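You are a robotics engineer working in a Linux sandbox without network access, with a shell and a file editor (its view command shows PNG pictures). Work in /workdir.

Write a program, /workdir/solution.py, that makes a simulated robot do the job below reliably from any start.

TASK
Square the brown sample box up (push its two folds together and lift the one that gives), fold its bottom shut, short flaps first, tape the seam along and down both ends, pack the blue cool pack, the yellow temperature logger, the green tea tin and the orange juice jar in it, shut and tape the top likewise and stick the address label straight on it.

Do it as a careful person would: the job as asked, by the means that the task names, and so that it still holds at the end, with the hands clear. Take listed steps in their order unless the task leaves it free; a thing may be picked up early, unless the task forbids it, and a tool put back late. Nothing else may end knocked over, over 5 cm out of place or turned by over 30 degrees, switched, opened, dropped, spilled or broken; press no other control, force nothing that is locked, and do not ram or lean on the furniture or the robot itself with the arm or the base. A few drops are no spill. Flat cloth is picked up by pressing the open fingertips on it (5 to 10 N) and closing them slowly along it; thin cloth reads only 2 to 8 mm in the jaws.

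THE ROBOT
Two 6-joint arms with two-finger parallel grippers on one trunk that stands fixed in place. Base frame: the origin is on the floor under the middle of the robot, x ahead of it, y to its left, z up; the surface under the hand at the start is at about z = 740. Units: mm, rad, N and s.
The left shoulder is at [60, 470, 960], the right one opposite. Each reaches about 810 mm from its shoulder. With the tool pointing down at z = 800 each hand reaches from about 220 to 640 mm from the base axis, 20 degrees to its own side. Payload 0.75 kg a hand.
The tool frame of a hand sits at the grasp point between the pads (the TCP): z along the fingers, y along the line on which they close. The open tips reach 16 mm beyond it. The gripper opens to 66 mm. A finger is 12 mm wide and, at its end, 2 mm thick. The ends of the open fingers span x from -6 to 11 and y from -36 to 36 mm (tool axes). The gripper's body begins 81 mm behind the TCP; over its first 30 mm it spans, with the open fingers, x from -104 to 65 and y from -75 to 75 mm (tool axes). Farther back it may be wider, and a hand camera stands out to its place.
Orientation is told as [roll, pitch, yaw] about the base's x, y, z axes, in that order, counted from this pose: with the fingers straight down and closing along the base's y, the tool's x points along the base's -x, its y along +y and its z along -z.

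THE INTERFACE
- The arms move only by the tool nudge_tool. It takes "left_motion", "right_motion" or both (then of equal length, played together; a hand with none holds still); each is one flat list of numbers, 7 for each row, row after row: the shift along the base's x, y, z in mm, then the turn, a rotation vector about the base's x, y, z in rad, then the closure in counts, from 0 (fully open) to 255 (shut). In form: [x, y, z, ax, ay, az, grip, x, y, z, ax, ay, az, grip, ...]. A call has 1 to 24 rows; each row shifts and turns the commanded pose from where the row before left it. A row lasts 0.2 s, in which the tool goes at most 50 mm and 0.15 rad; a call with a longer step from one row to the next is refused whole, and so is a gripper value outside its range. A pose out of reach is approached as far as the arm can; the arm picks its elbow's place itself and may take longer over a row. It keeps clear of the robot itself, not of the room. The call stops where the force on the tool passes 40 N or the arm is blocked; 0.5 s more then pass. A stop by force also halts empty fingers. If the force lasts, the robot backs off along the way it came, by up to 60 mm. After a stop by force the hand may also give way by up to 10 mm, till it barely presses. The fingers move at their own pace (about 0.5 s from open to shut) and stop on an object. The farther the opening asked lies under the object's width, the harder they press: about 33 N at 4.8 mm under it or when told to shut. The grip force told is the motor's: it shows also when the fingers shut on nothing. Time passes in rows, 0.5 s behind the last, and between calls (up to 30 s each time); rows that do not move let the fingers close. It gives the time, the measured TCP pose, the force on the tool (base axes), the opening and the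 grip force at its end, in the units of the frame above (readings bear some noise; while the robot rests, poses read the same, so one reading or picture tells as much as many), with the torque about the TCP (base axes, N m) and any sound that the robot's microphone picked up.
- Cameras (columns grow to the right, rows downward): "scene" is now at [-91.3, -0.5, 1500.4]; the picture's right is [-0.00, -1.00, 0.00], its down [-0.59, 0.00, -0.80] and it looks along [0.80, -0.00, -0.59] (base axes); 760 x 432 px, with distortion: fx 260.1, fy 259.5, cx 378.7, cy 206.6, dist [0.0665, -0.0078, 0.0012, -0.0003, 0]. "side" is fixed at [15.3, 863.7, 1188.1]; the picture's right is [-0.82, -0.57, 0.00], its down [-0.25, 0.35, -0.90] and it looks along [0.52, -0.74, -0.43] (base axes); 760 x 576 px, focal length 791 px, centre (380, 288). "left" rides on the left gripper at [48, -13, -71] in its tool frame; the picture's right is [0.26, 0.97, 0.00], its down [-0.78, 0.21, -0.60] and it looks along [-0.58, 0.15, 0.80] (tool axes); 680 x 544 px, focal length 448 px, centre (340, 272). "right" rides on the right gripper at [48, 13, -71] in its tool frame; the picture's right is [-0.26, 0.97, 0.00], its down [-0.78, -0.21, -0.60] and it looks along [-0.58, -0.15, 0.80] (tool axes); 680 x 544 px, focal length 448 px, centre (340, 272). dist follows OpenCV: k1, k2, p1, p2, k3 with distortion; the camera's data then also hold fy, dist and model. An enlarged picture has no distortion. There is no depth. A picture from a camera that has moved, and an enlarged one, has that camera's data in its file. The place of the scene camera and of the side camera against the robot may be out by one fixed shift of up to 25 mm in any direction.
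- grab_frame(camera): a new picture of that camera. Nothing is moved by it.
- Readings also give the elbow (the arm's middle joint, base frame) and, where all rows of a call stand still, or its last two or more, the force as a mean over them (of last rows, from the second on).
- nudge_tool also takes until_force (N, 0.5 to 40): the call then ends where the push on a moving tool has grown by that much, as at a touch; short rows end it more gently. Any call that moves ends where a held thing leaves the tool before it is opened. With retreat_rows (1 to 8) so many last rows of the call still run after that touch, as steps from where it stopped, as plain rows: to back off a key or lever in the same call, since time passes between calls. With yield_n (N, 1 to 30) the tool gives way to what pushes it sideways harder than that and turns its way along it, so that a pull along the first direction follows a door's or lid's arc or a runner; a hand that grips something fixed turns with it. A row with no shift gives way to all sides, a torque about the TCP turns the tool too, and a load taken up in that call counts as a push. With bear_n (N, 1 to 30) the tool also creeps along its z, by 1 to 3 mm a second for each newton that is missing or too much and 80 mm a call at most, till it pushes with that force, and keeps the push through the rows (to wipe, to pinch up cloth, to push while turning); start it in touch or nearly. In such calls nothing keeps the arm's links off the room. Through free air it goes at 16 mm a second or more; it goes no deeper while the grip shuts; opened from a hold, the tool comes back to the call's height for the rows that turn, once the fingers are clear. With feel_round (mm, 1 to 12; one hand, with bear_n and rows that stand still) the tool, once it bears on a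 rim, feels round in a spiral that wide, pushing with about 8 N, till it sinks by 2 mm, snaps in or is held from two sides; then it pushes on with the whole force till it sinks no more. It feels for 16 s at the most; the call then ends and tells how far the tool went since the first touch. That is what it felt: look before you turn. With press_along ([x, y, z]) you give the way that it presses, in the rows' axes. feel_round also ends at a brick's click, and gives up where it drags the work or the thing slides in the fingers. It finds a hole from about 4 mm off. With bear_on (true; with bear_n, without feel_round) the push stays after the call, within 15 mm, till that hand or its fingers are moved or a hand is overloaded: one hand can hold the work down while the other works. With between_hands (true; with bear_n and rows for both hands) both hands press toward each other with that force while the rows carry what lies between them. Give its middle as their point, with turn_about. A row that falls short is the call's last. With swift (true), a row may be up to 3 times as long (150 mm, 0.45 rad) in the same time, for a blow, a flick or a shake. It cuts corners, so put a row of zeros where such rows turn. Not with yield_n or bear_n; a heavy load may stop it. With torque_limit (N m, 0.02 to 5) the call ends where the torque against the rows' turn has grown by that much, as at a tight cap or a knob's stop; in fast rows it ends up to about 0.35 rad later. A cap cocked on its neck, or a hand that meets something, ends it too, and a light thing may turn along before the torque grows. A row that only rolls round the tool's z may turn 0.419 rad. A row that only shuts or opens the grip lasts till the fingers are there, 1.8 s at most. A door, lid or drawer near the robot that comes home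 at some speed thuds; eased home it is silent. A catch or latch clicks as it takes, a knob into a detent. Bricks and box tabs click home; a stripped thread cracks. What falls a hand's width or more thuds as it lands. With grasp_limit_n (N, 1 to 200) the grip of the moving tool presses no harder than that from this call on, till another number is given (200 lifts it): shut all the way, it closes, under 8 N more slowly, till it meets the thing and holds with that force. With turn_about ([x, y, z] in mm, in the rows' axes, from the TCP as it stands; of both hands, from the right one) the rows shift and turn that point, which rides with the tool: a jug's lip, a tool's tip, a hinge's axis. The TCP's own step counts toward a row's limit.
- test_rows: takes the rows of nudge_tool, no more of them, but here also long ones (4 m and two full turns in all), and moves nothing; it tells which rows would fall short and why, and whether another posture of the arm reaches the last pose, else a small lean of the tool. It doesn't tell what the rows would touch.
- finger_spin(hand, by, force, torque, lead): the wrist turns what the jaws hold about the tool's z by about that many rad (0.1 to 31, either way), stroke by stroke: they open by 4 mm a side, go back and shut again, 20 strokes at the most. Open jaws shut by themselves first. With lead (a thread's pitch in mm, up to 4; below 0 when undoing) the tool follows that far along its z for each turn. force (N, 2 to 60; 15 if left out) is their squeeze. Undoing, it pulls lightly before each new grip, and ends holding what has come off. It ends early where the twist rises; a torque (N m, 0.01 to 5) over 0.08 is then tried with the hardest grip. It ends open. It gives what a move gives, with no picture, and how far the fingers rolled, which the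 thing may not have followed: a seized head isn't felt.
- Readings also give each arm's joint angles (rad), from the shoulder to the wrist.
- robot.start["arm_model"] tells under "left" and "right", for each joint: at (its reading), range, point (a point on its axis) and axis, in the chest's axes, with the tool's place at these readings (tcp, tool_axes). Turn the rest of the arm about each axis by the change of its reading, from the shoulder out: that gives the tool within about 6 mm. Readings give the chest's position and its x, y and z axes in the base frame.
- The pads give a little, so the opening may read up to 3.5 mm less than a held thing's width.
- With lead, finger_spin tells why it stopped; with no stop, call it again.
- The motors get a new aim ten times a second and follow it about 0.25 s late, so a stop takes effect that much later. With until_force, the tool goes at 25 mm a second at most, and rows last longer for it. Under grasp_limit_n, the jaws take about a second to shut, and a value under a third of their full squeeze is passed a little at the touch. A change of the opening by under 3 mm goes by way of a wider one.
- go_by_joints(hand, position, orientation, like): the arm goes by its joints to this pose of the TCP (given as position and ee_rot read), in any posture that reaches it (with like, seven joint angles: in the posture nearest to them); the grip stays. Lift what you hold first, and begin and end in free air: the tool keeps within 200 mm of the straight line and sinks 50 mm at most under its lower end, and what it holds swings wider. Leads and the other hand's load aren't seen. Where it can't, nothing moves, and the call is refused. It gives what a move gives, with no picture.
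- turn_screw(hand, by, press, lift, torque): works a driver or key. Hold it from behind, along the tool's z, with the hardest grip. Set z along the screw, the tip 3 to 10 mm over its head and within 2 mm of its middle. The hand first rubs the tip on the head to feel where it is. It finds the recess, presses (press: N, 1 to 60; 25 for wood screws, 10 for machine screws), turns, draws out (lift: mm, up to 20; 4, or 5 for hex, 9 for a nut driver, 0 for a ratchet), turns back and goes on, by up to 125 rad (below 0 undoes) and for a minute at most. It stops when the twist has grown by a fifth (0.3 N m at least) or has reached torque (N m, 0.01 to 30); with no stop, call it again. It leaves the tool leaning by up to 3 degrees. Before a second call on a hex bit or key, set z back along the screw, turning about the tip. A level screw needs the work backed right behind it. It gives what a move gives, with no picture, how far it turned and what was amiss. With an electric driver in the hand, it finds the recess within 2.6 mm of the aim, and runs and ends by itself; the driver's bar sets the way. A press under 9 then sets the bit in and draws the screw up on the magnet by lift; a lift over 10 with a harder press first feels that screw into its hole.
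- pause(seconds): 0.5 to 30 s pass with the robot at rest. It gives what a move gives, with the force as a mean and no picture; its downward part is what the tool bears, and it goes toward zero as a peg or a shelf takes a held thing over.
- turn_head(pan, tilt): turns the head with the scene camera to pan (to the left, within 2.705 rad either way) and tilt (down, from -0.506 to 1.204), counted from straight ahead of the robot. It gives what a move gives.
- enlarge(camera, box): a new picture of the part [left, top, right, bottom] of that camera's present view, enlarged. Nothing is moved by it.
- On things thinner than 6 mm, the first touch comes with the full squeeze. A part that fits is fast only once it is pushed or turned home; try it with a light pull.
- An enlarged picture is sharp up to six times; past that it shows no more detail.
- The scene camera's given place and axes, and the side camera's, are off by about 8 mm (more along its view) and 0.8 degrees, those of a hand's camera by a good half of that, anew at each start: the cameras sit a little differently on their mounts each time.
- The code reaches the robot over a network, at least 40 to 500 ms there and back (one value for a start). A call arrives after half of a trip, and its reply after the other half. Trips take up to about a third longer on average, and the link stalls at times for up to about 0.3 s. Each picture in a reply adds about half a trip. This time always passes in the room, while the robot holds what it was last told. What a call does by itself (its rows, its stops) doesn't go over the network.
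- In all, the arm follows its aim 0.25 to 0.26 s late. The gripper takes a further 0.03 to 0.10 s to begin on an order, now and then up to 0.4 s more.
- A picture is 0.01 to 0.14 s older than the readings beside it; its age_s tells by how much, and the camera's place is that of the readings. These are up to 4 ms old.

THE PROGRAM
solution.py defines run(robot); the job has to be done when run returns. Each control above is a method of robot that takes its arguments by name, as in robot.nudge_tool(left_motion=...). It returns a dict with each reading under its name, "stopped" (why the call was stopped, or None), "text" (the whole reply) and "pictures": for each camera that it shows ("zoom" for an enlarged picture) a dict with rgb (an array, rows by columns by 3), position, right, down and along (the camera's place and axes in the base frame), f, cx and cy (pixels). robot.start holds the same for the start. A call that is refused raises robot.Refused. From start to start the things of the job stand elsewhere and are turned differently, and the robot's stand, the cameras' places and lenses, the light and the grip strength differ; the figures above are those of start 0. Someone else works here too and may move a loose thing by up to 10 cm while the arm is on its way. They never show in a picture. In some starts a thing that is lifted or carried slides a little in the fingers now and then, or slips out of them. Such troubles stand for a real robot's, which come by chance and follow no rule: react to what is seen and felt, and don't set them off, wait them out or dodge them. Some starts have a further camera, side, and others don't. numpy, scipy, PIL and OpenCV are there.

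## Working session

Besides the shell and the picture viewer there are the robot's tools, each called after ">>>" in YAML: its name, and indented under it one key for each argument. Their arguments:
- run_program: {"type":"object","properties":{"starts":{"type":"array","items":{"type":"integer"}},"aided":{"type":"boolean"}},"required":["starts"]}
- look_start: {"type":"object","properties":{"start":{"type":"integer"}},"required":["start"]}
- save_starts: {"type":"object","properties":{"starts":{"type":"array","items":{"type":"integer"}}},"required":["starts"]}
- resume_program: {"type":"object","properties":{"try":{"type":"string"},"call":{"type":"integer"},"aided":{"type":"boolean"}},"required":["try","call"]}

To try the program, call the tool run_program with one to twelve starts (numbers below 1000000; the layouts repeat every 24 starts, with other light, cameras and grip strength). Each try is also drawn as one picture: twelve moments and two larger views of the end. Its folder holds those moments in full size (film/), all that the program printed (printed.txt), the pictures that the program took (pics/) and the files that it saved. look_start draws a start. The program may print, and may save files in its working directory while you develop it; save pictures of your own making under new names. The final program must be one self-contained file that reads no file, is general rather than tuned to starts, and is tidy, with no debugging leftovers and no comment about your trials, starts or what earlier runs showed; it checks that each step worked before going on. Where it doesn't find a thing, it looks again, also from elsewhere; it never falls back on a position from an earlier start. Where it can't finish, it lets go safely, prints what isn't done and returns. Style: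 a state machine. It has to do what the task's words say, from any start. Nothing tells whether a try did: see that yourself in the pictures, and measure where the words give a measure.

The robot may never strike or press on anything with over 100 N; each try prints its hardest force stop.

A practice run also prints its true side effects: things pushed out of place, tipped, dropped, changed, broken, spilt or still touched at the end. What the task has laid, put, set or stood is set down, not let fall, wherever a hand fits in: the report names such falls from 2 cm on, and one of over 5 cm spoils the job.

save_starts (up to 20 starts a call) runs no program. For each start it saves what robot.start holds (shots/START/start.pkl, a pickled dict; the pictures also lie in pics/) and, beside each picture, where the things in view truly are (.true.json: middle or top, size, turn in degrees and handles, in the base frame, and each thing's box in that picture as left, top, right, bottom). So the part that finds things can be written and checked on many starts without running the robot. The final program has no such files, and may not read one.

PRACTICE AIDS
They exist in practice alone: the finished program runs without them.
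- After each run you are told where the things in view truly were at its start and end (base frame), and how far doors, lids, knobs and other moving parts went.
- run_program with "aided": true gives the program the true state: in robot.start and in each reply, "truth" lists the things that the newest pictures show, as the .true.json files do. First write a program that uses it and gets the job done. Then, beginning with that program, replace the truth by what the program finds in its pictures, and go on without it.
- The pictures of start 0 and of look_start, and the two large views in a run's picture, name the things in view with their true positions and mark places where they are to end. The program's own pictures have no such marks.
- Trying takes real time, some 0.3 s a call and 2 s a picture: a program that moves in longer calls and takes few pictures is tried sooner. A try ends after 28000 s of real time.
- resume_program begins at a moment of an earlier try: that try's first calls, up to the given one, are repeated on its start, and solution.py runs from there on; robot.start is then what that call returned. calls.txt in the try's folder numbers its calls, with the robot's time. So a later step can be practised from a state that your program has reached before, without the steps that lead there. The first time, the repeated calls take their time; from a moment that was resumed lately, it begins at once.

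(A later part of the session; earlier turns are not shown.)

```bash
cd /workdir && cat src/50_things.py dev/job.py dev/tail.py
```

```text
# ---------------------------------------------------------------- finding things

COLOURS = {"card": (14, 46, 0.3, 0.1), "orange": (14, 43, 0.52, 0.12), "red": (-25, 12, 0.42, 0.1),     # hue from, to,
           "yellow": (39, 72, 0.33, 0.2), "green": (90, 172, 0.24, 0.08), "blue": (185, 228, 0.38, 0.1)}  # least saturation, value
ON_TABLE, IN_HAND = (60, 60, 0, 0, 0, 25), (12, 2, 8, 4, 15, 8)     # how far a thing may lie off its guess
END, SIDE, TOP, FLOOR = 123.7, 88.7, 52.5, -45.3                    # the squared box's faces, from its middle
LONG_HINGE, SHORT_HINGE = (87.0, 50.5), (122.0, 46.7)               # how far out and how far up
ROLL, ROLLER = vec(82, 26.3, 30), vec(190, -36.3, 30)               # in the tape gun's frame
LABEL_HEIGHT = 75.0


def colour_mask(view, colour):
    """One where the picture has this colour, zero where it has not, a half where something is in the way."""
    if colour not in view.masks:
        hue, saturation, value = hsv(cv2.GaussianBlur(view.rgb, (0, 0), 0.7))
        if colour == "white":
            pale = saturation < 0.3
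            view.masks[colour] = pale & (value > np.mean(np.percentile(value * pale, (55, 99.9))))
        else:
            first, last, least_saturation, least_value = COLOURS[colour]
            view.masks[colour] = (hue > first) & (hue < last) & (saturation > least_saturation) & (value > least_value)
    return np.where(view.hidden | view.shaded, np.float32(0.5), view.masks[colour])


def brick(xs, ys, zs, rounded=0.0):
    corners = np.array(list(itertools.product(xs, ys, zs)), float)
    inward = np.sign(corners.mean(0) - corners) * rounded * 0.6
    return np.vstack([corners + inward * (1 - axis) for axis in (X, Y, Z)]) if rounded else corners


def drum(radius, zs, x=0.0, y=0.0):
    return np.array([(x + radius * cos(a), y + radius * sin(a), z) for z in zs for a in range(0, 360, 15)])


class Outline:
    """Points on the visible outline of a thing's parts, and where their colours end in a picture."""

    def __init__(self, view, colours, parts, reach):
        points = np.vstack(parts)
        pixels = view.project(points)
        self.view, self.scale = view, view.focal[0] / max(place(inverse(view.pose), points)[:, 2].mean(), 60)
        spacing = max(2.5, np.ptp(np.clip(pixels, 0, 700), axis=0).sum() / 110)
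        drawn, starts, rows = np.zeros(view.rgb.shape[:2], np.uint8), np.cumsum([0, *map(len, parts)]), []
        for i in sorted(range(len(parts)), key=lambda i: -np.linalg.norm(parts[i].mean(0) - view.eye)):
            label = 1 + colours.index(colours[i])
            order = starts[i] + paint(drawn, pixels[starts[i]:starts[i + 1]], label)
            order = np.r_[order, order[0]]
            round_it = np.r_[0, np.cumsum(np.linalg.norm(np.diff(pixels[order], axis=0), axis=1))]
            share, side = np.modf(np.interp(np.arange(0.5, min(round_it[-1], 9000), spacing), round_it, range(len(order))))
            rows.append(np.column_stack([order[side.astype(int)], order[side.astype(int) + 1], share, 0 * share + label]))
        first, second, share, label = np.vstack(rows).T
        self.first, self.second, self.share = first.astype(int), second.astype(int), share[:, None]
        tangent = pixels[self.second] - pixels[self.first]
        self.normal = tangent[:, ::-1] * (1, -1) / (np.linalg.norm(tangent, axis=1, keepdims=True) + 1e-9)
        spots = self.spots(points)

        def beside(image, offset, outside):
            return ndimage.map_coordinates(image, (spots + offset * self.normal).T[::-1], order=0, cval=outside)

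        covered = np.uint8(view.hidden | view.shaded)
        within = beside(drawn, -1.5, 255)
        rim = ((within == label) | (within == 255)) & (beside(drawn, 2, 0) != label) & (beside(drawn, 4, 0) != label)
        clear = beside(covered, -2, 1) + beside(covered, 2, 1) == 0
        self.found, self.good = spots.copy(), np.zeros(len(spots), bool)
        for colour in set(colours):
            self.search(colour_mask(view, colour), rim & clear & (label == 1 + colours.index(colour)), max(reach * self.scale, 2.5))
        self.count = max((rim & clear).sum(), 0.35 * rim.sum())

    def spots(self, points):
        pixels = self.view.project(points)
        return pixels[self.first] * (1 - self.share) + pixels[self.second] * self.share

    def search(self, mask, chosen, reach):
        offsets, width = np.linspace(-1.4, 1.4, 57) * reach, 8
        sums = np.cumsum(sample(mask, self.found[chosen, None] + self.normal[chosen, None] * offsets[:, None], 0.5), axis=1)
        fall = (2 * sums[:, width:-width] - sums[:, :-2 * width] - sums[:, 2 * width:]) / width
        offsets = offsets[width:-width] + reach / 40
        best = (fall - 0.25 * np.abs(offsets) / reach).argmax(1)
        self.found[chosen] += self.normal[chosen] * offsets[best, None]
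        self.good[chosen] = fall[np.arange(len(best)), best] > 0.52

    def misses(self, points):
        return ((self.spots(points) - self.found) * self.normal).sum(1)[self.good] / self.scale


class Thing:
    """Convex coloured parts in a frame that rests on the table. The first part is the one that catches the eye."""

    def __init__(self, name, period, *parts):
        self.name, self.period = name, period
        self.colours, self.solids = map(list, zip(*parts))
        self.frame = None
        self.shape = self.play = np.zeros(0)

    def parts(self, shape):
        return self.solids

    def points(self):
        return place(self.frame, np.vstack(self.parts(self.shape)))

    def blocks(self):
        return [Block(self.frame @ pose((part.min(0) + part.max(0)) / 2), np.ptp(part, axis=0) / 2) for part in self.parts(self.shape)]

    def fit(self, views, guess, freedom=ON_TABLE, reaches=(16, 10, 6, 4)):
        """Gives the share of the outline that agrees with the pictures, the frame and the shape that fit best."""
        spread = np.r_[freedom, self.play]
        free = np.eye(len(spread))[:, spread > 0]
        values = np.zeros(free.shape[1])

        def state(v):
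            return guess @ twist((free @ v)[:6]), self.shape + (free @ v)[6:]

        def misses(v):
            frame, shape = state(v)
            points = place(frame, np.vstack(self.parts(shape)))
            return np.concatenate([outline.misses(points) for outline in outlines])

        for reach in reaches:
            frame, shape = state(values)
            outlines = [Outline(view, self.colours, [place(frame, part) for part in self.parts(shape)], reach) for view in views]
            values = robust_fit(misses, values, spread[spread > 0], max(reach / 4, 0.8), rounds=2)
        agreed = (np.abs(misses(values)) < max(2.5, reaches[-1] / 3)).sum()
        return (agreed / max(sum(outline.count for outline in outlines), 1), *state(values))

    def spot(self, view):
        """Tries the thing on every patch of its colour; gives the best fit."""
        middle = self.parts(self.shape)[0].mean(0)
        area = np.prod(np.ptp(self.parts(self.shape)[0], axis=0)[:2])
        mask = cv2.morphologyEx(np.uint8(colour_mask(view, self.colours[0])), cv2.MORPH_CLOSE, np.ones((3, 3)))
        _, _, stats, centres = cv2.connectedComponentsWithStats(mask)
        fits = []
        for pixels, at in zip(stats[1:, 4], view.at_height(centres[1:], TABLE + middle[2])):
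            size = pixels * (np.linalg.norm(at - view.eye) / view.focal[0]) ** 2 / area
            if 0.15 < size < 6 and 120 < at[0] < 850 and abs(at[1]) < 780:
                fits += [self.fit([view], on_table(*at[:2], yaw) @ shift(*-middle[:2], 0), reaches=np.sqrt(area) * vec(0.45, 0.2))
                         for yaw in range(0, self.period, 30)]
        fits = sorted(fits, key=lambda fit: -fit[0])[:4]
        return max([self.fit([view], fit[1]) for fit in fits], key=lambda fit: fit[0], default=(0.0, None, None))


class Box(Thing):
    """The box. Its shape: the angle of its corners, then how far its upper flaps (+x, -x, +y, -y) are folded in."""

    def __init__(self):
        super().__init__("box", 180, *[("card", None)] * 5)
        self.stage = "lying"
        self.shape, self.play = vec(2, 0, 0, 0, 0), np.zeros(5)

    def middle(self, shape):
        """The box's own axes in its frame: x across, y along it, z toward the end that is worked on."""
        if self.stage == "lying":
            return shift(0, -WIDTH / 2 * cos(shape[0]), SIDE + WIDTH / 2 * (sin(shape[0]) - 1)) @ turn(Y, -90)
        return shift(0, 0, HALF_TUBE if self.stage == "bottom" else TOP)

    @property
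    def centre(self):
        return self.frame @ self.middle(self.shape)

    @property
    def top(self):
        """Axes on the shut upper end: x along the seam, the way the tape is laid."""
        return self.centre @ shift(0, 0, TOP) @ turn(Z, 90)

    def parts(self, shape):
        across = sin(shape[0]) * X - cos(shape[0]) * Y
        walls = [(s * WIDTH / 2 * across, s * Y, LENGTH / 2, LONG_HINGE[1]) for s in (1, -1)]
        walls += [(s * LENGTH / 2 * Y, -s * across, WIDTH / 2, SHORT_HINGE[1]) for s in (1, -1)]
        tube, flaps = [], []
        for (middle, along, half, up), angle in zip(walls, shape[1:]):
            outward = vec(along[1], -along[0], 0)
            way, face = cos(angle) * Z - sin(angle) * outward, sin(angle) * Z + cos(angle) * outward
            tube += [middle + (SIDE - WIDTH / 2) * outward + end * along + z * Z
                     for end in (-half, half) for z in (-TOP if self.stage == "top" else -up - FLAP, up)]
            flaps.append([middle + 2 * outward + up * Z + CARD / 2 * face + length * way + end * along
                          for length in (-2, FLAP) for end in (3 - half, half - 3)])
        return [place(self.middle(shape), part) for part in [tube] + flaps]

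    def blocks(self):
        points = np.vstack(self.parts(self.shape))
        return [Block(self.frame @ pose((points.min(0) + points.max(0)) / 2), np.ptp(points, axis=0) / 2)]


class Label(Thing):
    """The label on its feeder; its -x end overhangs."""

    def __init__(self):
        super().__init__("address label", 180, ("white", brick((-57, 57), (-38, 38), (LABEL_HEIGHT,) * 2)))

    def blocks(self):
        return [Block(self.frame @ shift(26, 0, LABEL_HEIGHT / 2), (57, 62, LABEL_HEIGHT / 2))]


def tape_gun():
    """The gun as it lies on its side; its frame is under the place where it is gripped, x toward its nose."""
    return Thing("tape gun", 360, ("red", drum(38, (54, 56), *ROLL[:2])), ("red", drum(38, (4, 6), *ROLL[:2])),
                 ("orange", drum(55, (6, 54), *ROLL[:2])), ("red", brick((-107, 18), (-11.3, 11.3), (12, 48), 6)))


def goods():
    return [Thing("cool pack", 180, ("blue", brick((-55, 55), (-27, 27), (0, 24), 5))),
            Thing("temperature logger", 180, ("yellow", brick((-37.5, 37.5), (-20, 20), (0, 20), 4))),
            Thing("tea tin", 30, ("green", drum(27, (0, 40)))),
            Thing("juice jar", 90, ("orange", brick((-22, 22), (-22, 22), (0, 46), 6)), ("white", drum(17, (48, 61))))]
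STOP=None; FITS=[]
def name_of(t): return next((n for n in TRUTH if n.endswith(t.name)),None)
def flaps(): return ' '.join(f"{''.join(w[0] for w in n.split())}={t['now']:.0f}" for n,t in sorted(TRUTH.items()) if 'now' in t and (abs(t['now'])>.5))
def vs_truth(job,t,frame):
    if 'gauge' not in STATE or not TRUTH: return ''
    g=STATE['gauge']
    if t is job.box:
        I=inverse(t.centre)@g
        return ' '.join(f"{n[0]}{n[1]}{place(I,TRUTH[n]['centre'])}" for n in('brown sample box','back wall','left wall','right wall') if n in TRUTH)+' '+flaps()
    n=name_of(t)
    if not n: return 'no truth'
    x=TRUTH[n]; c=place(inverse(frame)@g,x['centre'])
    if t is job.gun: return f"true off {c-(ROLL+(-33.8,-10,-1))} {place(inverse(frame)@g,x['handles'][0])-ROLL-(-127.6,-26.6,-1)} tilt {x['tilt']}"
    return f"true off {c} yaw {wrap(x['yaw']+heading(g[:,0])-heading(frame[:,0]),90):.1f} tilt {x['tilt']}"
_fit=Thing.fit
def _f(s,views,guess,*a,**k):
    if DRY: return 1.,guess,s.shape
    r=_fit(s,views,guess,*a,**k)
    if not k: s.last=r[0]; FITS.append(dict(n=STATE['rig'].n,state=STATE['state'],name=s.name,views=[getattr(v,'tag',None) for v in views],shaded=[np.packbits(v.shaded) for v in views],guess=guess,args=a,shape=s.shape.copy(),play=s.play.copy(),stage=getattr(s,'stage',None),r=r,gauge=STATE.get('gauge')))
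    return r
Thing.fit=_f; Thing.last=0
_keep=keep
def keep(view,tag): _keep(view,tag); view.tag=tag
_see,_held,_roll,_cal=Bench.see,Bench.see_held,Job.roll,calibrate
def _s(s,t,arm=None,**k):
    d=_see(s,t,arm,**k); note(' ',s.rig.n,'see',t.name,'q %.2f moved %.1f'%(t.last,d),t.frame[:2,3],'%.1f'%heading(t.frame[:,0]),t.shape if len(t.shape) else '',vs_truth(s,t,t.frame)); return d
def _h(s):
    g=s.held.grip; r=_held(s); h=s.held; note(' ',s.rig.n,'held',h.thing.name,'q %.2f'%h.thing.last,six(g@inverse(h.grip)),'w',h.arm.width,vs_truth(s,h.thing,h.arm.now@inverse(h.grip))); return r
def _r(s,*a,**k): _roll(s,*a,**k); note('   ',s.rig.n,'roll',np.array(a[-1]),k.get('push',''),'->',place(inverse(s.box.top)@s.right.now@inverse(s.held.grip),ROLLER),'w',s.right.width,'q4 %.2f'%s.right.joints[4])
_press=Rig.press
def _pr(s,f):
    _press(s,f); note('   ',s.n,'press',*[f"{a.side[0]} {np.linalg.norm(a.push):.0f}N off {place(a.now,a.push_point)-place(a.goal,a.push_point)} F {a.force}" for a in f])
Bench.see,Bench.see_held,Job.roll,Rig.press=_s,_h,_r,_pr
def six(T): return np.r_[T[:3,3],np.degrees(rotvec_of(T[:3,:3]))]
def make_job(rig):
    job=Job(rig.robot if rig.robot.start['time_s']==0 else type('R',(),dict(start=pickle.load(open('/workdir/shots/3/start.pkl','rb')))))
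    for k,v in job.__dict__.items(): STATE.setdefault(k,v)
    STATE.update(rig=rig,left=rig.left,right=rig.right,arms=rig.arms); job.__dict__=STATE; return job
def dry_world(job):
    def spot(s,view):
        n=name_of(s)
        if s is job.box: return 1.,s.frame,s.shape
        if n is None: return 1.,job.box.frame@shift(0,-420,0),s.shape
        x=TRUTH[n]; F=on_table(*x['centre'][:2],x['yaw']+90*(s is job.label)); return 1.,F@shift(-44,-15.6,0) if s is job.gun else F,s.shape
    Thing.spot=spot; j=Rig.jaws; p=Bench.pick
    def pick(s,arm,t,grips,width,*a,**k): s.rig.robot.floor={arm.side:width}; return p(s,arm,t,grips,width,*a,**k)
    Bench.pick=pick
def start_hook(job): pass
def main(rig,S,tag):
    job=make_job(rig)
    if DRY: dry_world(job)
    start_hook(job)
    try:
        while job.state not in('done',STOP):
            note('==',job.state,job.box.stage,'call',rig.n,'t',round(rig.t),'cpu %.0f'%time.process_time()); old=job.state
            job.state=getattr(job,job.state)()
            if old=='survey' and 'left wall' in TRUTH: STATE['gauge']=job.box.frame@shift(0,35,0)@inverse(on_table(*TRUTH['left wall']['centre'][:2],TRUTH['inside']['yaw']+90)); note('gauge',six(STATE['gauge']))
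            rig.call('pause',seconds=0.5); _snap(rig)
    finally: print('ended in',job.state,job.box.stage,'call',rig.n); pickle.dump(FITS,open('fits.pkl','wb'))
# ---- development only
import pickle, os, time, traceback
np.set_printoptions(precision=1, suppress=True, linewidth=200)
LOG=[]; TRUTH={}; DRY=False
NOTE=open('notes.txt','w',buffering=1)
def note(*a): print(*a,file=NOTE)
_call=Rig.call
def _logged(self,name,**k):
    r=_call(self,name,**k); self.n=getattr(self,'n',0)+1; self.t=r.get('time_s',getattr(self,'t',0))
    if r['pictures']: TRUTH.clear()
    TRUTH.update({t['name'].replace('brown sample box ',''):t for t in r.get('truth',[])})
    LOG.append((self.n,name,k,{a:b for a,b in r.items() if a!='pictures'},{c:{a:b for a,b in p.items() if a!='rgb'} for c,p in r['pictures'].items()}))
    extra=[l for l in r['text'].split('\n') if not l.startswith(('left_','right_','time','chest','head','right joints','left joints','taken')) and 'cx and cy' not in l]
    if extra: note('  !',self.n,str(extra[-1:] if r['stopped'] else extra)[:260])
    return r
Rig.call=_logged
def keep(view,tag):
    os.makedirs('views',exist_ok=True); d=dict(view.__dict__); cv2.imwrite(f'views/{tag}.png',d.pop('rgb')[...,::-1]); d.pop('masks'); d.pop('shaded'); d['hid']=np.packbits(d.pop('hidden')); d['truth']=dict(TRUTH); d['state']=STATE.get('state'); pickle.dump(d,open(f'views/{tag}.pkl','wb'))
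_hv,_hd=Rig.hand_view,Rig.head_view
def _armstate(s): return {a.side:dict(now=a.now,joints=a.joints,width=a.width,mount=a.mount) for a in s.arms}
def _a(s,arm,*a,**k): v=_hv(s,arm,*a,**k); v.arms=_armstate(s); keep(v,f'{s.n:04d}_{arm.side}'); return v
def _b(s,*a,**k): v=_hd(s,*a,**k); v.arms=_armstate(s); keep(v,f'{s.n:04d}_head'); return v
Rig.hand_view,Rig.head_view=_a,_b
def side(rig,at,r=230,tag='side'):
    w=View(rig.sidepic); px=w.project([np.add(at,d) for d in np.r_[np.eye(3),-np.eye(3)]*r]); c=px.mean(0); h=np.ptp(px,axis=0).max()/2*vec(1.15,.87); h=np.minimum(h,(380,288)); c=np.clip(c,h,vec(760,576)-h)
    v=View(rig.call('enlarge',camera='side',box=[int(x) for x in (*(c-h),*(c+h))])['pictures']['zoom']); keep(v,f'{rig.n:04d}_{tag}'); return v
def look(rig,at,r=230): return rig.head_view([np.add(at,d) for d in np.r_[np.eye(3),-np.eye(3)]*r])
def tr(tag=''):
    s=' '.join(f"{''.join(w[0] for w in n.split())}={t['now']:.0f}" for n,t in sorted(TRUTH.items()) if 'now' in t)
    for n in ('brown sample box','red tape gun'):
        if n in TRUTH: t=TRUTH[n]; s+=f" | {n[-3:]} {[int(x) for x in t['centre']]} yaw {t['yaw']:.0f} tilt {t['tilt']}"
    print('  truth',tag,s)
def show(rig,arm,tag=''):
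    e=step(arm.goal,arm.now); print(rig.n,tag,arm.side[0],arm.now[:3,3],'err',e[:3],np.degrees(e[3:]),'F',arm.force,'w',arm.width)
import copy, glob
SNAPS=[]; STATE={}
_play=Rig.play
def _snap(rig):
    SNAPS.append(dict(n=rig.n,key=(rig.t,rig.left.told[0,3],rig.right.told[0,3]),rig={k:copy.copy(v) if k=='obstacles' else [] if k=='heard' else v for k,v in rig.__dict__.items() if k not in('robot','left','right','arms')},
        arms=copy.deepcopy([a.__dict__ for a in rig.arms]),state=copy.deepcopy({k:v for k,v in STATE.items() if k not in('rig','left','right','arms')},{id(a):a.side for a in rig.arms})))
def _p(rig,*a,**k):
    try: return _play(rig,*a,**k)
    finally: _snap(rig)
Rig.play=_p
def mark(rig,tag,/,**state):
    STATE.update(state); STATE['tag']=tag; rig.call('pause',seconds=0.5); _snap(rig); print('MARK',tag,'call',rig.n,'t',rig.t)
class _P(pickle.Pickler):
    def persistent_id(s,o): return o.__name__ if isinstance(o,type) and globals().get(o.__name__) is o and o.__module__==__name__ else None
class _U(pickle.Unpickler):
    def persistent_load(s,n): return globals()[n]
def snaps(f): return _U(open(f,'rb')).load()
def apply_snap(rig,d):
    rig.__dict__.update(d['rig'])
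    for a,x in zip(rig.arms,d['arms']): a.__dict__.update(x)
    STATE.update(d['state'])
    if STATE.get('held'): STATE['held'].arm=getattr(rig,STATE['held'].arm)
def restore(robot):
    s=robot.start
    if s['time_s']==0:
        rig=Rig(robot); rig.n=0; rig.t=0; rig.sidepic=s['pictures'].get('side'); TRUTH.update({t['name'].replace('brown sample box ',''):t for t in s.get('truth',[])}); return rig
    rig=Rig(type('R',(),dict(start=pickle.load(open('/workdir/shots/3/start.pkl','rb'))))); rig.robot=robot
    off=lambda k:np.abs(np.array(k,float)-[s['time_s'],s['left_position'][0],s['right_position'][0]])@[10,1,1]
    for f in glob.glob('/workdir/cache/*_*_*.pkl'):
        if off(os.path.basename(f)[:-4].split('_'))<4: d=pickle.load(open(f,'rb')); d['state']['tag']=d['tag']; apply_snap(rig,d); return rig
    for f in sorted(glob.glob('/workdir/runs/*/snaps.pkl'),reverse=True):
        d=min(snaps(f) or [dict(key=(0,0,0))],key=lambda d:off(d['key']))
        if off(d['key'])<4: apply_snap(rig,d); return rig
    raise RuntimeError('no snapshot')
def run(robot):
    rig=restore(robot); t=time.time()
    try: main(rig,STATE,STATE.get('tag'))
    except Exception as e: print('EXC',repr(e)[:110],[(f.name,f.lineno) for f in traceback.extract_tb(e.__traceback__)[1:]])
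    finally:
        pickle.dump(LOG,open('log.pkl','wb')); _P(open('snaps.pkl','wb')).dump(SNAPS); print('real %.0f cpu %.0f'%(time.time()-t,time.process_time()))
```

```bash
cd /workdir && cat src/30_vision.py src/40_calibrate.py; cat lv; ./b dev/job.py
```

```text
# ---------------------------------------------------------------- pictures

def camera_pose(picture):
    axes = np.column_stack([picture["right"], picture["down"], picture["along"]])
    return pose(picture["position"], Rotation.from_matrix(axes).as_matrix())


class View:
    """A picture, free of distortion, with the pose of its camera."""

    def __init__(self, picture):
        self.pose = camera_pose(picture)
        self.focal = vec(picture["f"], picture.get("fy", picture["f"]))
        self.centre = vec(picture["cx"], picture["cy"]) - 0.5
        self.rgb = np.ascontiguousarray(picture["rgb"], np.uint8)
        if picture.get("dist") is not None:
            lens = np.array([[self.focal[0], 0, self.centre[0]], [0, self.focal[1], self.centre[1]], [0, 0, 1]])
            self.rgb = cv2.undistort(self.rgb, lens, np.array(picture["dist"], float))
        self.joints = self.told = None
        self.masks = {}
        self.hidden = self.shaded = np.zeros(self.rgb.shape[:2], bool)      # by the robot, by other things

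    @property
    def eye(self):
        return self.pose[:3, 3]

    def pixels(self, seen):
        """Pixels of points given in the camera's axes."""
        return seen[..., :2] / np.maximum(seen[..., 2:], 1.0) * self.focal + self.centre

    def project(self, points):
        return self.pixels(place(inverse(self.pose), points))

    def rays(self, pixels):
        flat = (np.asarray(pixels, float) - self.centre) / self.focal
        return np.concatenate([flat, np.ones_like(flat[..., :1])], -1) @ self.pose[:3, :3].T

    def at_height(self, pixels, z):
        rays = self.rays(pixels)
        return self.eye + rays * (z - self.eye[2]) / rays[..., 2:]

    def plan(self, frame, half_x, half_y, cell, image=None):
        """The x-y plane of `frame` redrawn to scale: rows run along its x, columns along its y."""
        xs, ys = np.meshgrid(np.arange(-half_x, half_x + cell / 2, cell), np.arange(-half_y, half_y + cell / 2, cell),
                             indexing="ij")
        pixels = self.project(place(frame, np.dstack([xs, ys, 0 * xs]))).astype(np.float32)
        return cv2.remap(self.rgb if image is None else image, pixels[..., 0], pixels[..., 1], cv2.INTER_LINEAR)


def sample(image, pixels, outside=0.0):
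    return ndimage.map_coordinates(image, [pixels[..., 1], pixels[..., 0]], order=1, cval=outside, output=float)


def paint(image, pixels, value):
    """Fills the convex hull of these pixels; gives the numbers of its corners."""
    order = cv2.convexHull(np.float32(pixels), returnPoints=False)[:, 0]
    cv2.fillConvexPoly(image, np.int32(np.clip(pixels[order], -9000, 9000).round()), value)
    return order


def finger_mask(arm, view, margin):
    """Where the fingers are in a picture of their own hand's camera."""
    mask = np.zeros(view.rgb.shape[:2], np.uint8)
    for corners in arm.fingers():
        paint(mask, view.pixels(place(inverse(arm.mount), corners)), 1)
    return cv2.dilate(mask, np.ones((2 * margin + 1,) * 2, np.uint8))


def robot_mask(arms, view):
    """Where the robot itself is in a picture from its head."""
    mask = np.zeros(view.rgb.shape[:2], np.uint8)
    paint(mask, view.project([(x, y, 840) for x in (0, 192) for y in (-700, 700)]), 1)
    for arm in arms:
        for corners in arm.fingers():
            paint(mask, view.project(place(arm.now, corners)), 1)
        for *centre, radius in np.delete(arm.balls(arm.joints), len(HAND_BALLS) + np.arange(len(arm.load_balls)), axis=0):
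            rim = [centre + (radius + 5) * view.pose[:3, :2] @ (cos(a), sin(a)) for a in range(0, 360, 30)]
            paint(mask, view.project(rim), 1)
    return cv2.dilate(mask, np.ones((5, 5), np.uint8))


def hsv(rgb):
    """Hue in degrees from -60 to 300, saturation and value from 0 to 1."""
    hue, saturation, value = cv2.split(cv2.cvtColor(rgb.astype(np.float32) / 255, cv2.COLOR_RGB2HSV))
    return (hue + 60) % 360 - 60, saturation, value


def warmth(rgb):
    """High on card, low on the table and on the fingers."""
    smooth = cv2.GaussianBlur(rgb.astype(np.float32), (0, 0), 0.8)
    return smooth[..., 0] - 0.6 * smooth[..., 2]


def card_mask(rgb):
    hue, saturation, value = hsv(cv2.GaussianBlur(rgb, (0, 0), 0.8))
    return (hue > 14) & (hue < 46) & (saturation > 0.28) & (saturation < 0.72) & (value > 0.3)


class Edges:
    """Points along straight edges; each edge is (start, end, direction toward its darker side)."""

    def __init__(self, edges, spacing):
        points, along, outward, index = [], [], [], []
        for i, (start, end, dark) in enumerate(edges):
            count = max(2, int(np.linalg.norm(np.subtract(end, start)) / spacing))
            points.append(np.linspace(start, end, count))
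            along += [unit(np.subtract(end, start))] * count
            outward += [dark] * count
            index += [i] * count
        self.points, self.along = np.vstack(points), np.array(along)
        self.outward, self.index = np.array(outward, float), np.array(index)

    def search(self, view, seen_from, image, reach, hidden=None, contrast=14.0):
        """Looks across the edges, placed in the camera's axes by `seen_from`, for the steepest fall of `image`."""
        pixels = view.pixels(place(seen_from, self.points))
        tangent = view.pixels(place(seen_from, self.points + self.along)) - pixels
        normal = tangent[:, ::-1] * (1, -1) / (np.linalg.norm(tangent, axis=1, keepdims=True) + 1e-9)
        outward = view.pixels(place(seen_from, self.points + self.outward)) - pixels
        normal *= np.sign((outward * normal).sum(1, keepdims=True))
        offsets = np.arange(-reach - 1, reach + 1.01, 0.5)
        lines = pixels[:, None] + normal[:, None] * offsets[:, None]
        values = sample(image, lines, np.nan)
        if hidden is not None:
            values[sample(hidden, lines) > 0] = np.nan
        fall = np.nan_to_num(values[:, :-4] - values[:, 4:])
        peak = fall.max(1, keepdims=True)
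        near = np.abs(np.arange(fall.shape[1]) - fall.argmax(1)[:, None]) < 4
        weight = np.maximum(fall - 0.6 * peak, 0) * near + 1e-9
        found = pixels + normal * ((weight * offsets[2:-2]).sum(1) / weight.sum(1))[:, None]
        good = peak[:, 0] > contrast
        return Match(view, self.points[good], found[good], normal[good])


class Match:
    """Model points, and the edges that were found for them in a picture."""

    def __init__(self, view, points, found, normal):
        self.view, self.points, self.found, self.normal = view, points, found, normal

    def misses(self, seen_from):
        return ((self.view.pixels(place(seen_from, self.points)) - self.found) * self.normal).sum(1)


def robust_fit(misses, start, spread, scale, prior=None, rounds=4):
    """Least squares that discounts misses beyond `scale` and holds the values within `spread` of `prior`."""
    values, spread = np.array(start, float), np.asarray(spread, float)
    prior = np.zeros(len(values)) if prior is None else prior
    for _ in range(rounds):
        miss = misses(values)
        slopes = np.column_stack([(misses(values + d) - miss) * 1e3 for d in np.diag(spread * 1e-3)])
        change = np.zeros(len(values))
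        for _ in range(4):
            weight = 1 / (scale ** 2 + (miss + slopes @ change) ** 2)
            change = -np.linalg.solve(slopes.T @ (slopes * weight[:, None]) + np.eye(len(values)) * 9,
                                      slopes.T @ (miss * weight) + (values - prior) / spread * 9)
        values += change * spread
    return values
# ---------------------------------------------------------------- calibration on the flat box

LENGTH, WIDTH, HEIGHT, FLAP, CARD = 240.0, 170.0, 101.0, 86.8, 3.2
HALF_FLAT = (LENGTH + WIDTH) / 2
HALF_TUBE = HEIGHT / 2 + FLAP


def flat_box_edges(slots):
    """The outline of the flat box; its frame lies on the table under its middle, y along it."""
    edges = [((-48, HALF_FLAT, 7.5), (48, HALF_FLAT, 7.5), Y), ((-48, -HALF_FLAT, 13.5), (48, -HALF_FLAT, 13.5), -Y)]
    slot = HALF_FLAT - WIDTH
    for s in (1, -1):
        edges += [((s * HALF_TUBE, slot - 5, 13.5), (s * HALF_TUBE, 5 - HALF_FLAT, 13.5), s * X),
                  ((s * HALF_TUBE, slot + 5, 3.2), (s * HALF_TUBE, HALF_FLAT - 6, 3.2), s * X),
                  ((s * 54, 3 - HALF_FLAT, 13.5), (s * 135, 3 - HALF_FLAT, 13.5), -Y),
                  ((s * 54, HALF_FLAT - 3, 7.5), (s * 131, HALF_FLAT - 3, 7.5), Y)]
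        if slots:
            edges += [((s * 54, slot + 3 * k, 13.5), (s * 131, slot + 3 * k, 13.5), -k * Y) for k in (1, -1)]
    return Edges(edges, 4.0)


def fingertip_edges(width):
    edges = []
    for s in (1, -1):
        y = s * (width / 2 - 0.1)
        edges += [((0.5, y, 16), (7.5, y, 16), Z), ((9.6, y, 14), (20.1, y, -14), -s * Y)]
    return Edges(edges, 0.7)


def table_view(rig):
    return rig.head_view([(x, y, TABLE) for x in (230, 800) for y in (-680, 680)])


def spot_flat_box(view):
    """The flat box as the best-filled rectangle of card; gives its frame, or None."""
    cell, middle = 4.0, vec(450, 0)
    card = card_mask(view.plan(on_table(*middle, 0, 11), 440, 700, cell)).astype(np.float32)
    xs, ys = np.meshgrid(*[np.arange(-68, 69) * cell] * 2, indexing="ij")
    best = (0.0, None)
    for yaw in range(-60, 61, 3):
        beyond = np.maximum(np.abs(xs * cos(yaw) + ys * sin(yaw)) - HALF_TUBE,
                            np.abs(ys * cos(yaw) - xs * sin(yaw)) - HALF_FLAT)
        shape = (beyond < 0) - 2.0 * ((beyond >= 0) & (beyond < 16))
        score = cv2.filter2D(card, -1, shape / (beyond < 0).sum(), borderType=cv2.BORDER_CONSTANT)
        if score.max() > best[0]:
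            at = middle + vec(*np.unravel_index(score.argmax(), score.shape)) * cell - (440, 700)
            best = (score.max(), on_table(*at, yaw))
    return best[1] if best[0] > 0.65 else None


def match_flat_box(view, seen_from, reaches, hidden=None):
    """Fits the flat box in one picture; gives the edges found, or None if they do not agree."""
    image, centre, change = warmth(view.rgb), pose(seen_from[:3, 3]), np.zeros(6)

    def moved(values):
        return centre @ twist(values) @ inverse(centre) @ seen_from

    for reach in reaches:
        match = flat_box_edges(reach < 12).search(view, moved(change), image, reach, hidden)
        change = robust_fit(lambda v: match.misses(moved(v)), change, [40] * 3 + [5] * 3, max(reach / 5, 0.5), rounds=2)
    close = np.abs(match.misses(moved(change))) < 1.0
    return match if close.sum() > 130 and close.mean() > 0.6 else None


def calibration_poses(arm, flat, count):
    """Hand poses, as unlike one another as may be, from which its camera sees the flat box."""
    candidates = []
    for roll, pitch, yaw, distance in itertools.product((-10, 15, 35, 55), (-25, 0, 30), range(-120, 101, 40), (310, 400)):
        T = turn(X, -arm.sign * roll) @ turn(Y, pitch) @ turn(Z, -arm.sign * yaw) @ DOWN
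        camera = T @ arm.mount
        T[:3, 3] = flat[:3, 3] - distance * camera[:3, 2] - camera[:3, 3]
        wrist, q = place(T, -HAND * Z), arm.joints_for(T)
        if (camera[2, 2] < -0.62 and T[2, 3] > 890 and 280 < T[0, 3] < 560 and 270 < wrist[0] < 560
                and room(q) > 0.12 and q[4] > 0.45):
            candidates.append((q, T))
    if len(candidates) < count:
        raise Trouble("the box lies too far from the %s arm" % arm.side)
    joints = np.array([q for q, _ in candidates]) * (2, 1.5, 1, 1.5, 1.5, 0.7)
    chosen = [int(np.abs(joints - np.median(joints, axis=0)).sum(1).argmin())]
    while len(chosen) < count:
        chosen.append(int(np.linalg.norm(joints[:, None] - joints[chosen], axis=2).min(1).argmax()))
    return [candidates[i][1] for i in sorted(chosen, key=lambda i: joints[i, 5])]


def rest_pose(arm):
    return shift(300, arm.sign * 490, 1070) @ DOWN


def calibrate(rig, flat):
    """Finds how the arms' readings and the cameras are off; gives the flat box's true frame."""
    corners = place(flat, [(x, y, 0) for x in (-190, 190) for y in (-260, 260)])
    head = rig.head_view(corners)
    shots = []
    for arm, other in ((rig.right, rig.left), (rig.left, rig.right)):
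        for T in calibration_poses(arm, flat, 9):
            rig.swing({arm: T})
            shots.append((arm, rig.hand_view(arm)))
        rig.swing({arm: rest_pose(arm)})
    after = rig.head_view(corners)
    if (card_mask(head.rgb) & ~card_mask(after.rgb)).sum() > 0.025 * card_mask(head.rgb).sum():
        raise Trouble("the box was moved while I measured it")
    return adjust(rig, flat, head, shots)


def adjust(rig, flat, head, shots):
    """One fit of the box's place, the head camera and both arms to all the pictures."""
    arm_spread = [1, 0.6, 0.6, 2.5, 2.5, 4] + [5, 5, 3, 0.4, 0.4] + [7, 7, 7, 0.5, 0.5, 0.5]
    spread = [40, 40, 5] + [8, 8, 12, 0.8, 0.8, 0.8] + arm_spread * 2
    values = np.zeros(len(spread))

    def seen_from(v):
        box = flat @ shift(v[0], v[1], 0) @ turn(Z, v[2])
        rig.head_error = head.told @ twist(v[3:9]) @ inverse(head.told)
        rig.left.set_errors(v[9:26])
        rig.right.set_errors(v[26:43])
        cameras = [rig.head_error @ head.told] + [arm.corrected(view.told, view.joints) @ arm.mount for arm, view in shots]
        return [inverse(camera) @ box for camera in cameras] + [inverse(arm.mount) for arm in rig.arms]

    def misses(v):
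        return np.concatenate([match.misses(T) for match, T in zip(matches, seen_from(v)) if match])

    for reaches, margin, tip_reach in (((60, 40, 20, 10, 5, 3), 0, 0), ((20, 10, 5, 3), 25, 30), ((4, 2), 12, 6)):
        guesses = seen_from(values)
        matches = [match_flat_box(head, guesses[0], [r for r in reaches if r < 30])]
        matches += [match_flat_box(view, T, reaches, finger_mask(arm, view, margin) if margin else dark_parts(shots, arm))
                    for (arm, view), T in zip(shots, guesses[1:])]
        found = [sum(bool(match) and owner is arm for match, (owner, _) in zip(matches[1:], shots)) for arm in rig.arms]
        if not matches[0] or min(found) < 4:
            raise Trouble("I cannot make out the flat box's outline")
        for arm in rig.arms:
            views = [view for owner, view in shots if owner is arm]
            typical = np.mean([warmth(view.rgb) for view in views], axis=0)
            matches.append(tip_reach and fingertip_edges(arm.width).search(views[0], inverse(arm.mount), typical, tip_reach))
        for scale in (20, 5, 1) if reaches[0] > 10 else (1,):
            values = robust_fit(misses, values, spread, scale, rounds=2)
    if np.median(np.abs(misses(values))) > 1.5:
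        raise Trouble("the pictures of the flat box do not agree")
    return flat @ shift(values[0], values[1], 0) @ turn(Z, values[2])


def dark_parts(shots, arm):
    """What never shows card in a hand's pictures: its own fingers."""
    card = np.any([card_mask(view.rgb) for owner, view in shots if owner is arm], axis=0)
    return ndimage.binary_dilation(~card, iterations=5).astype(np.uint8)
#!/bin/bash
# lv [pattern] [cols] [width] [run] : montage of the last run's views + its last film frame
cd /workdir; r=${4:-$(ls runs | tail -1)}
python3 mont.py v/m.png ${2:-3} ${3:-520} $(ls runs/$r/views/${1:-*}.png) runs/$r/film/$(ls runs/$r/film | tail -1)
```

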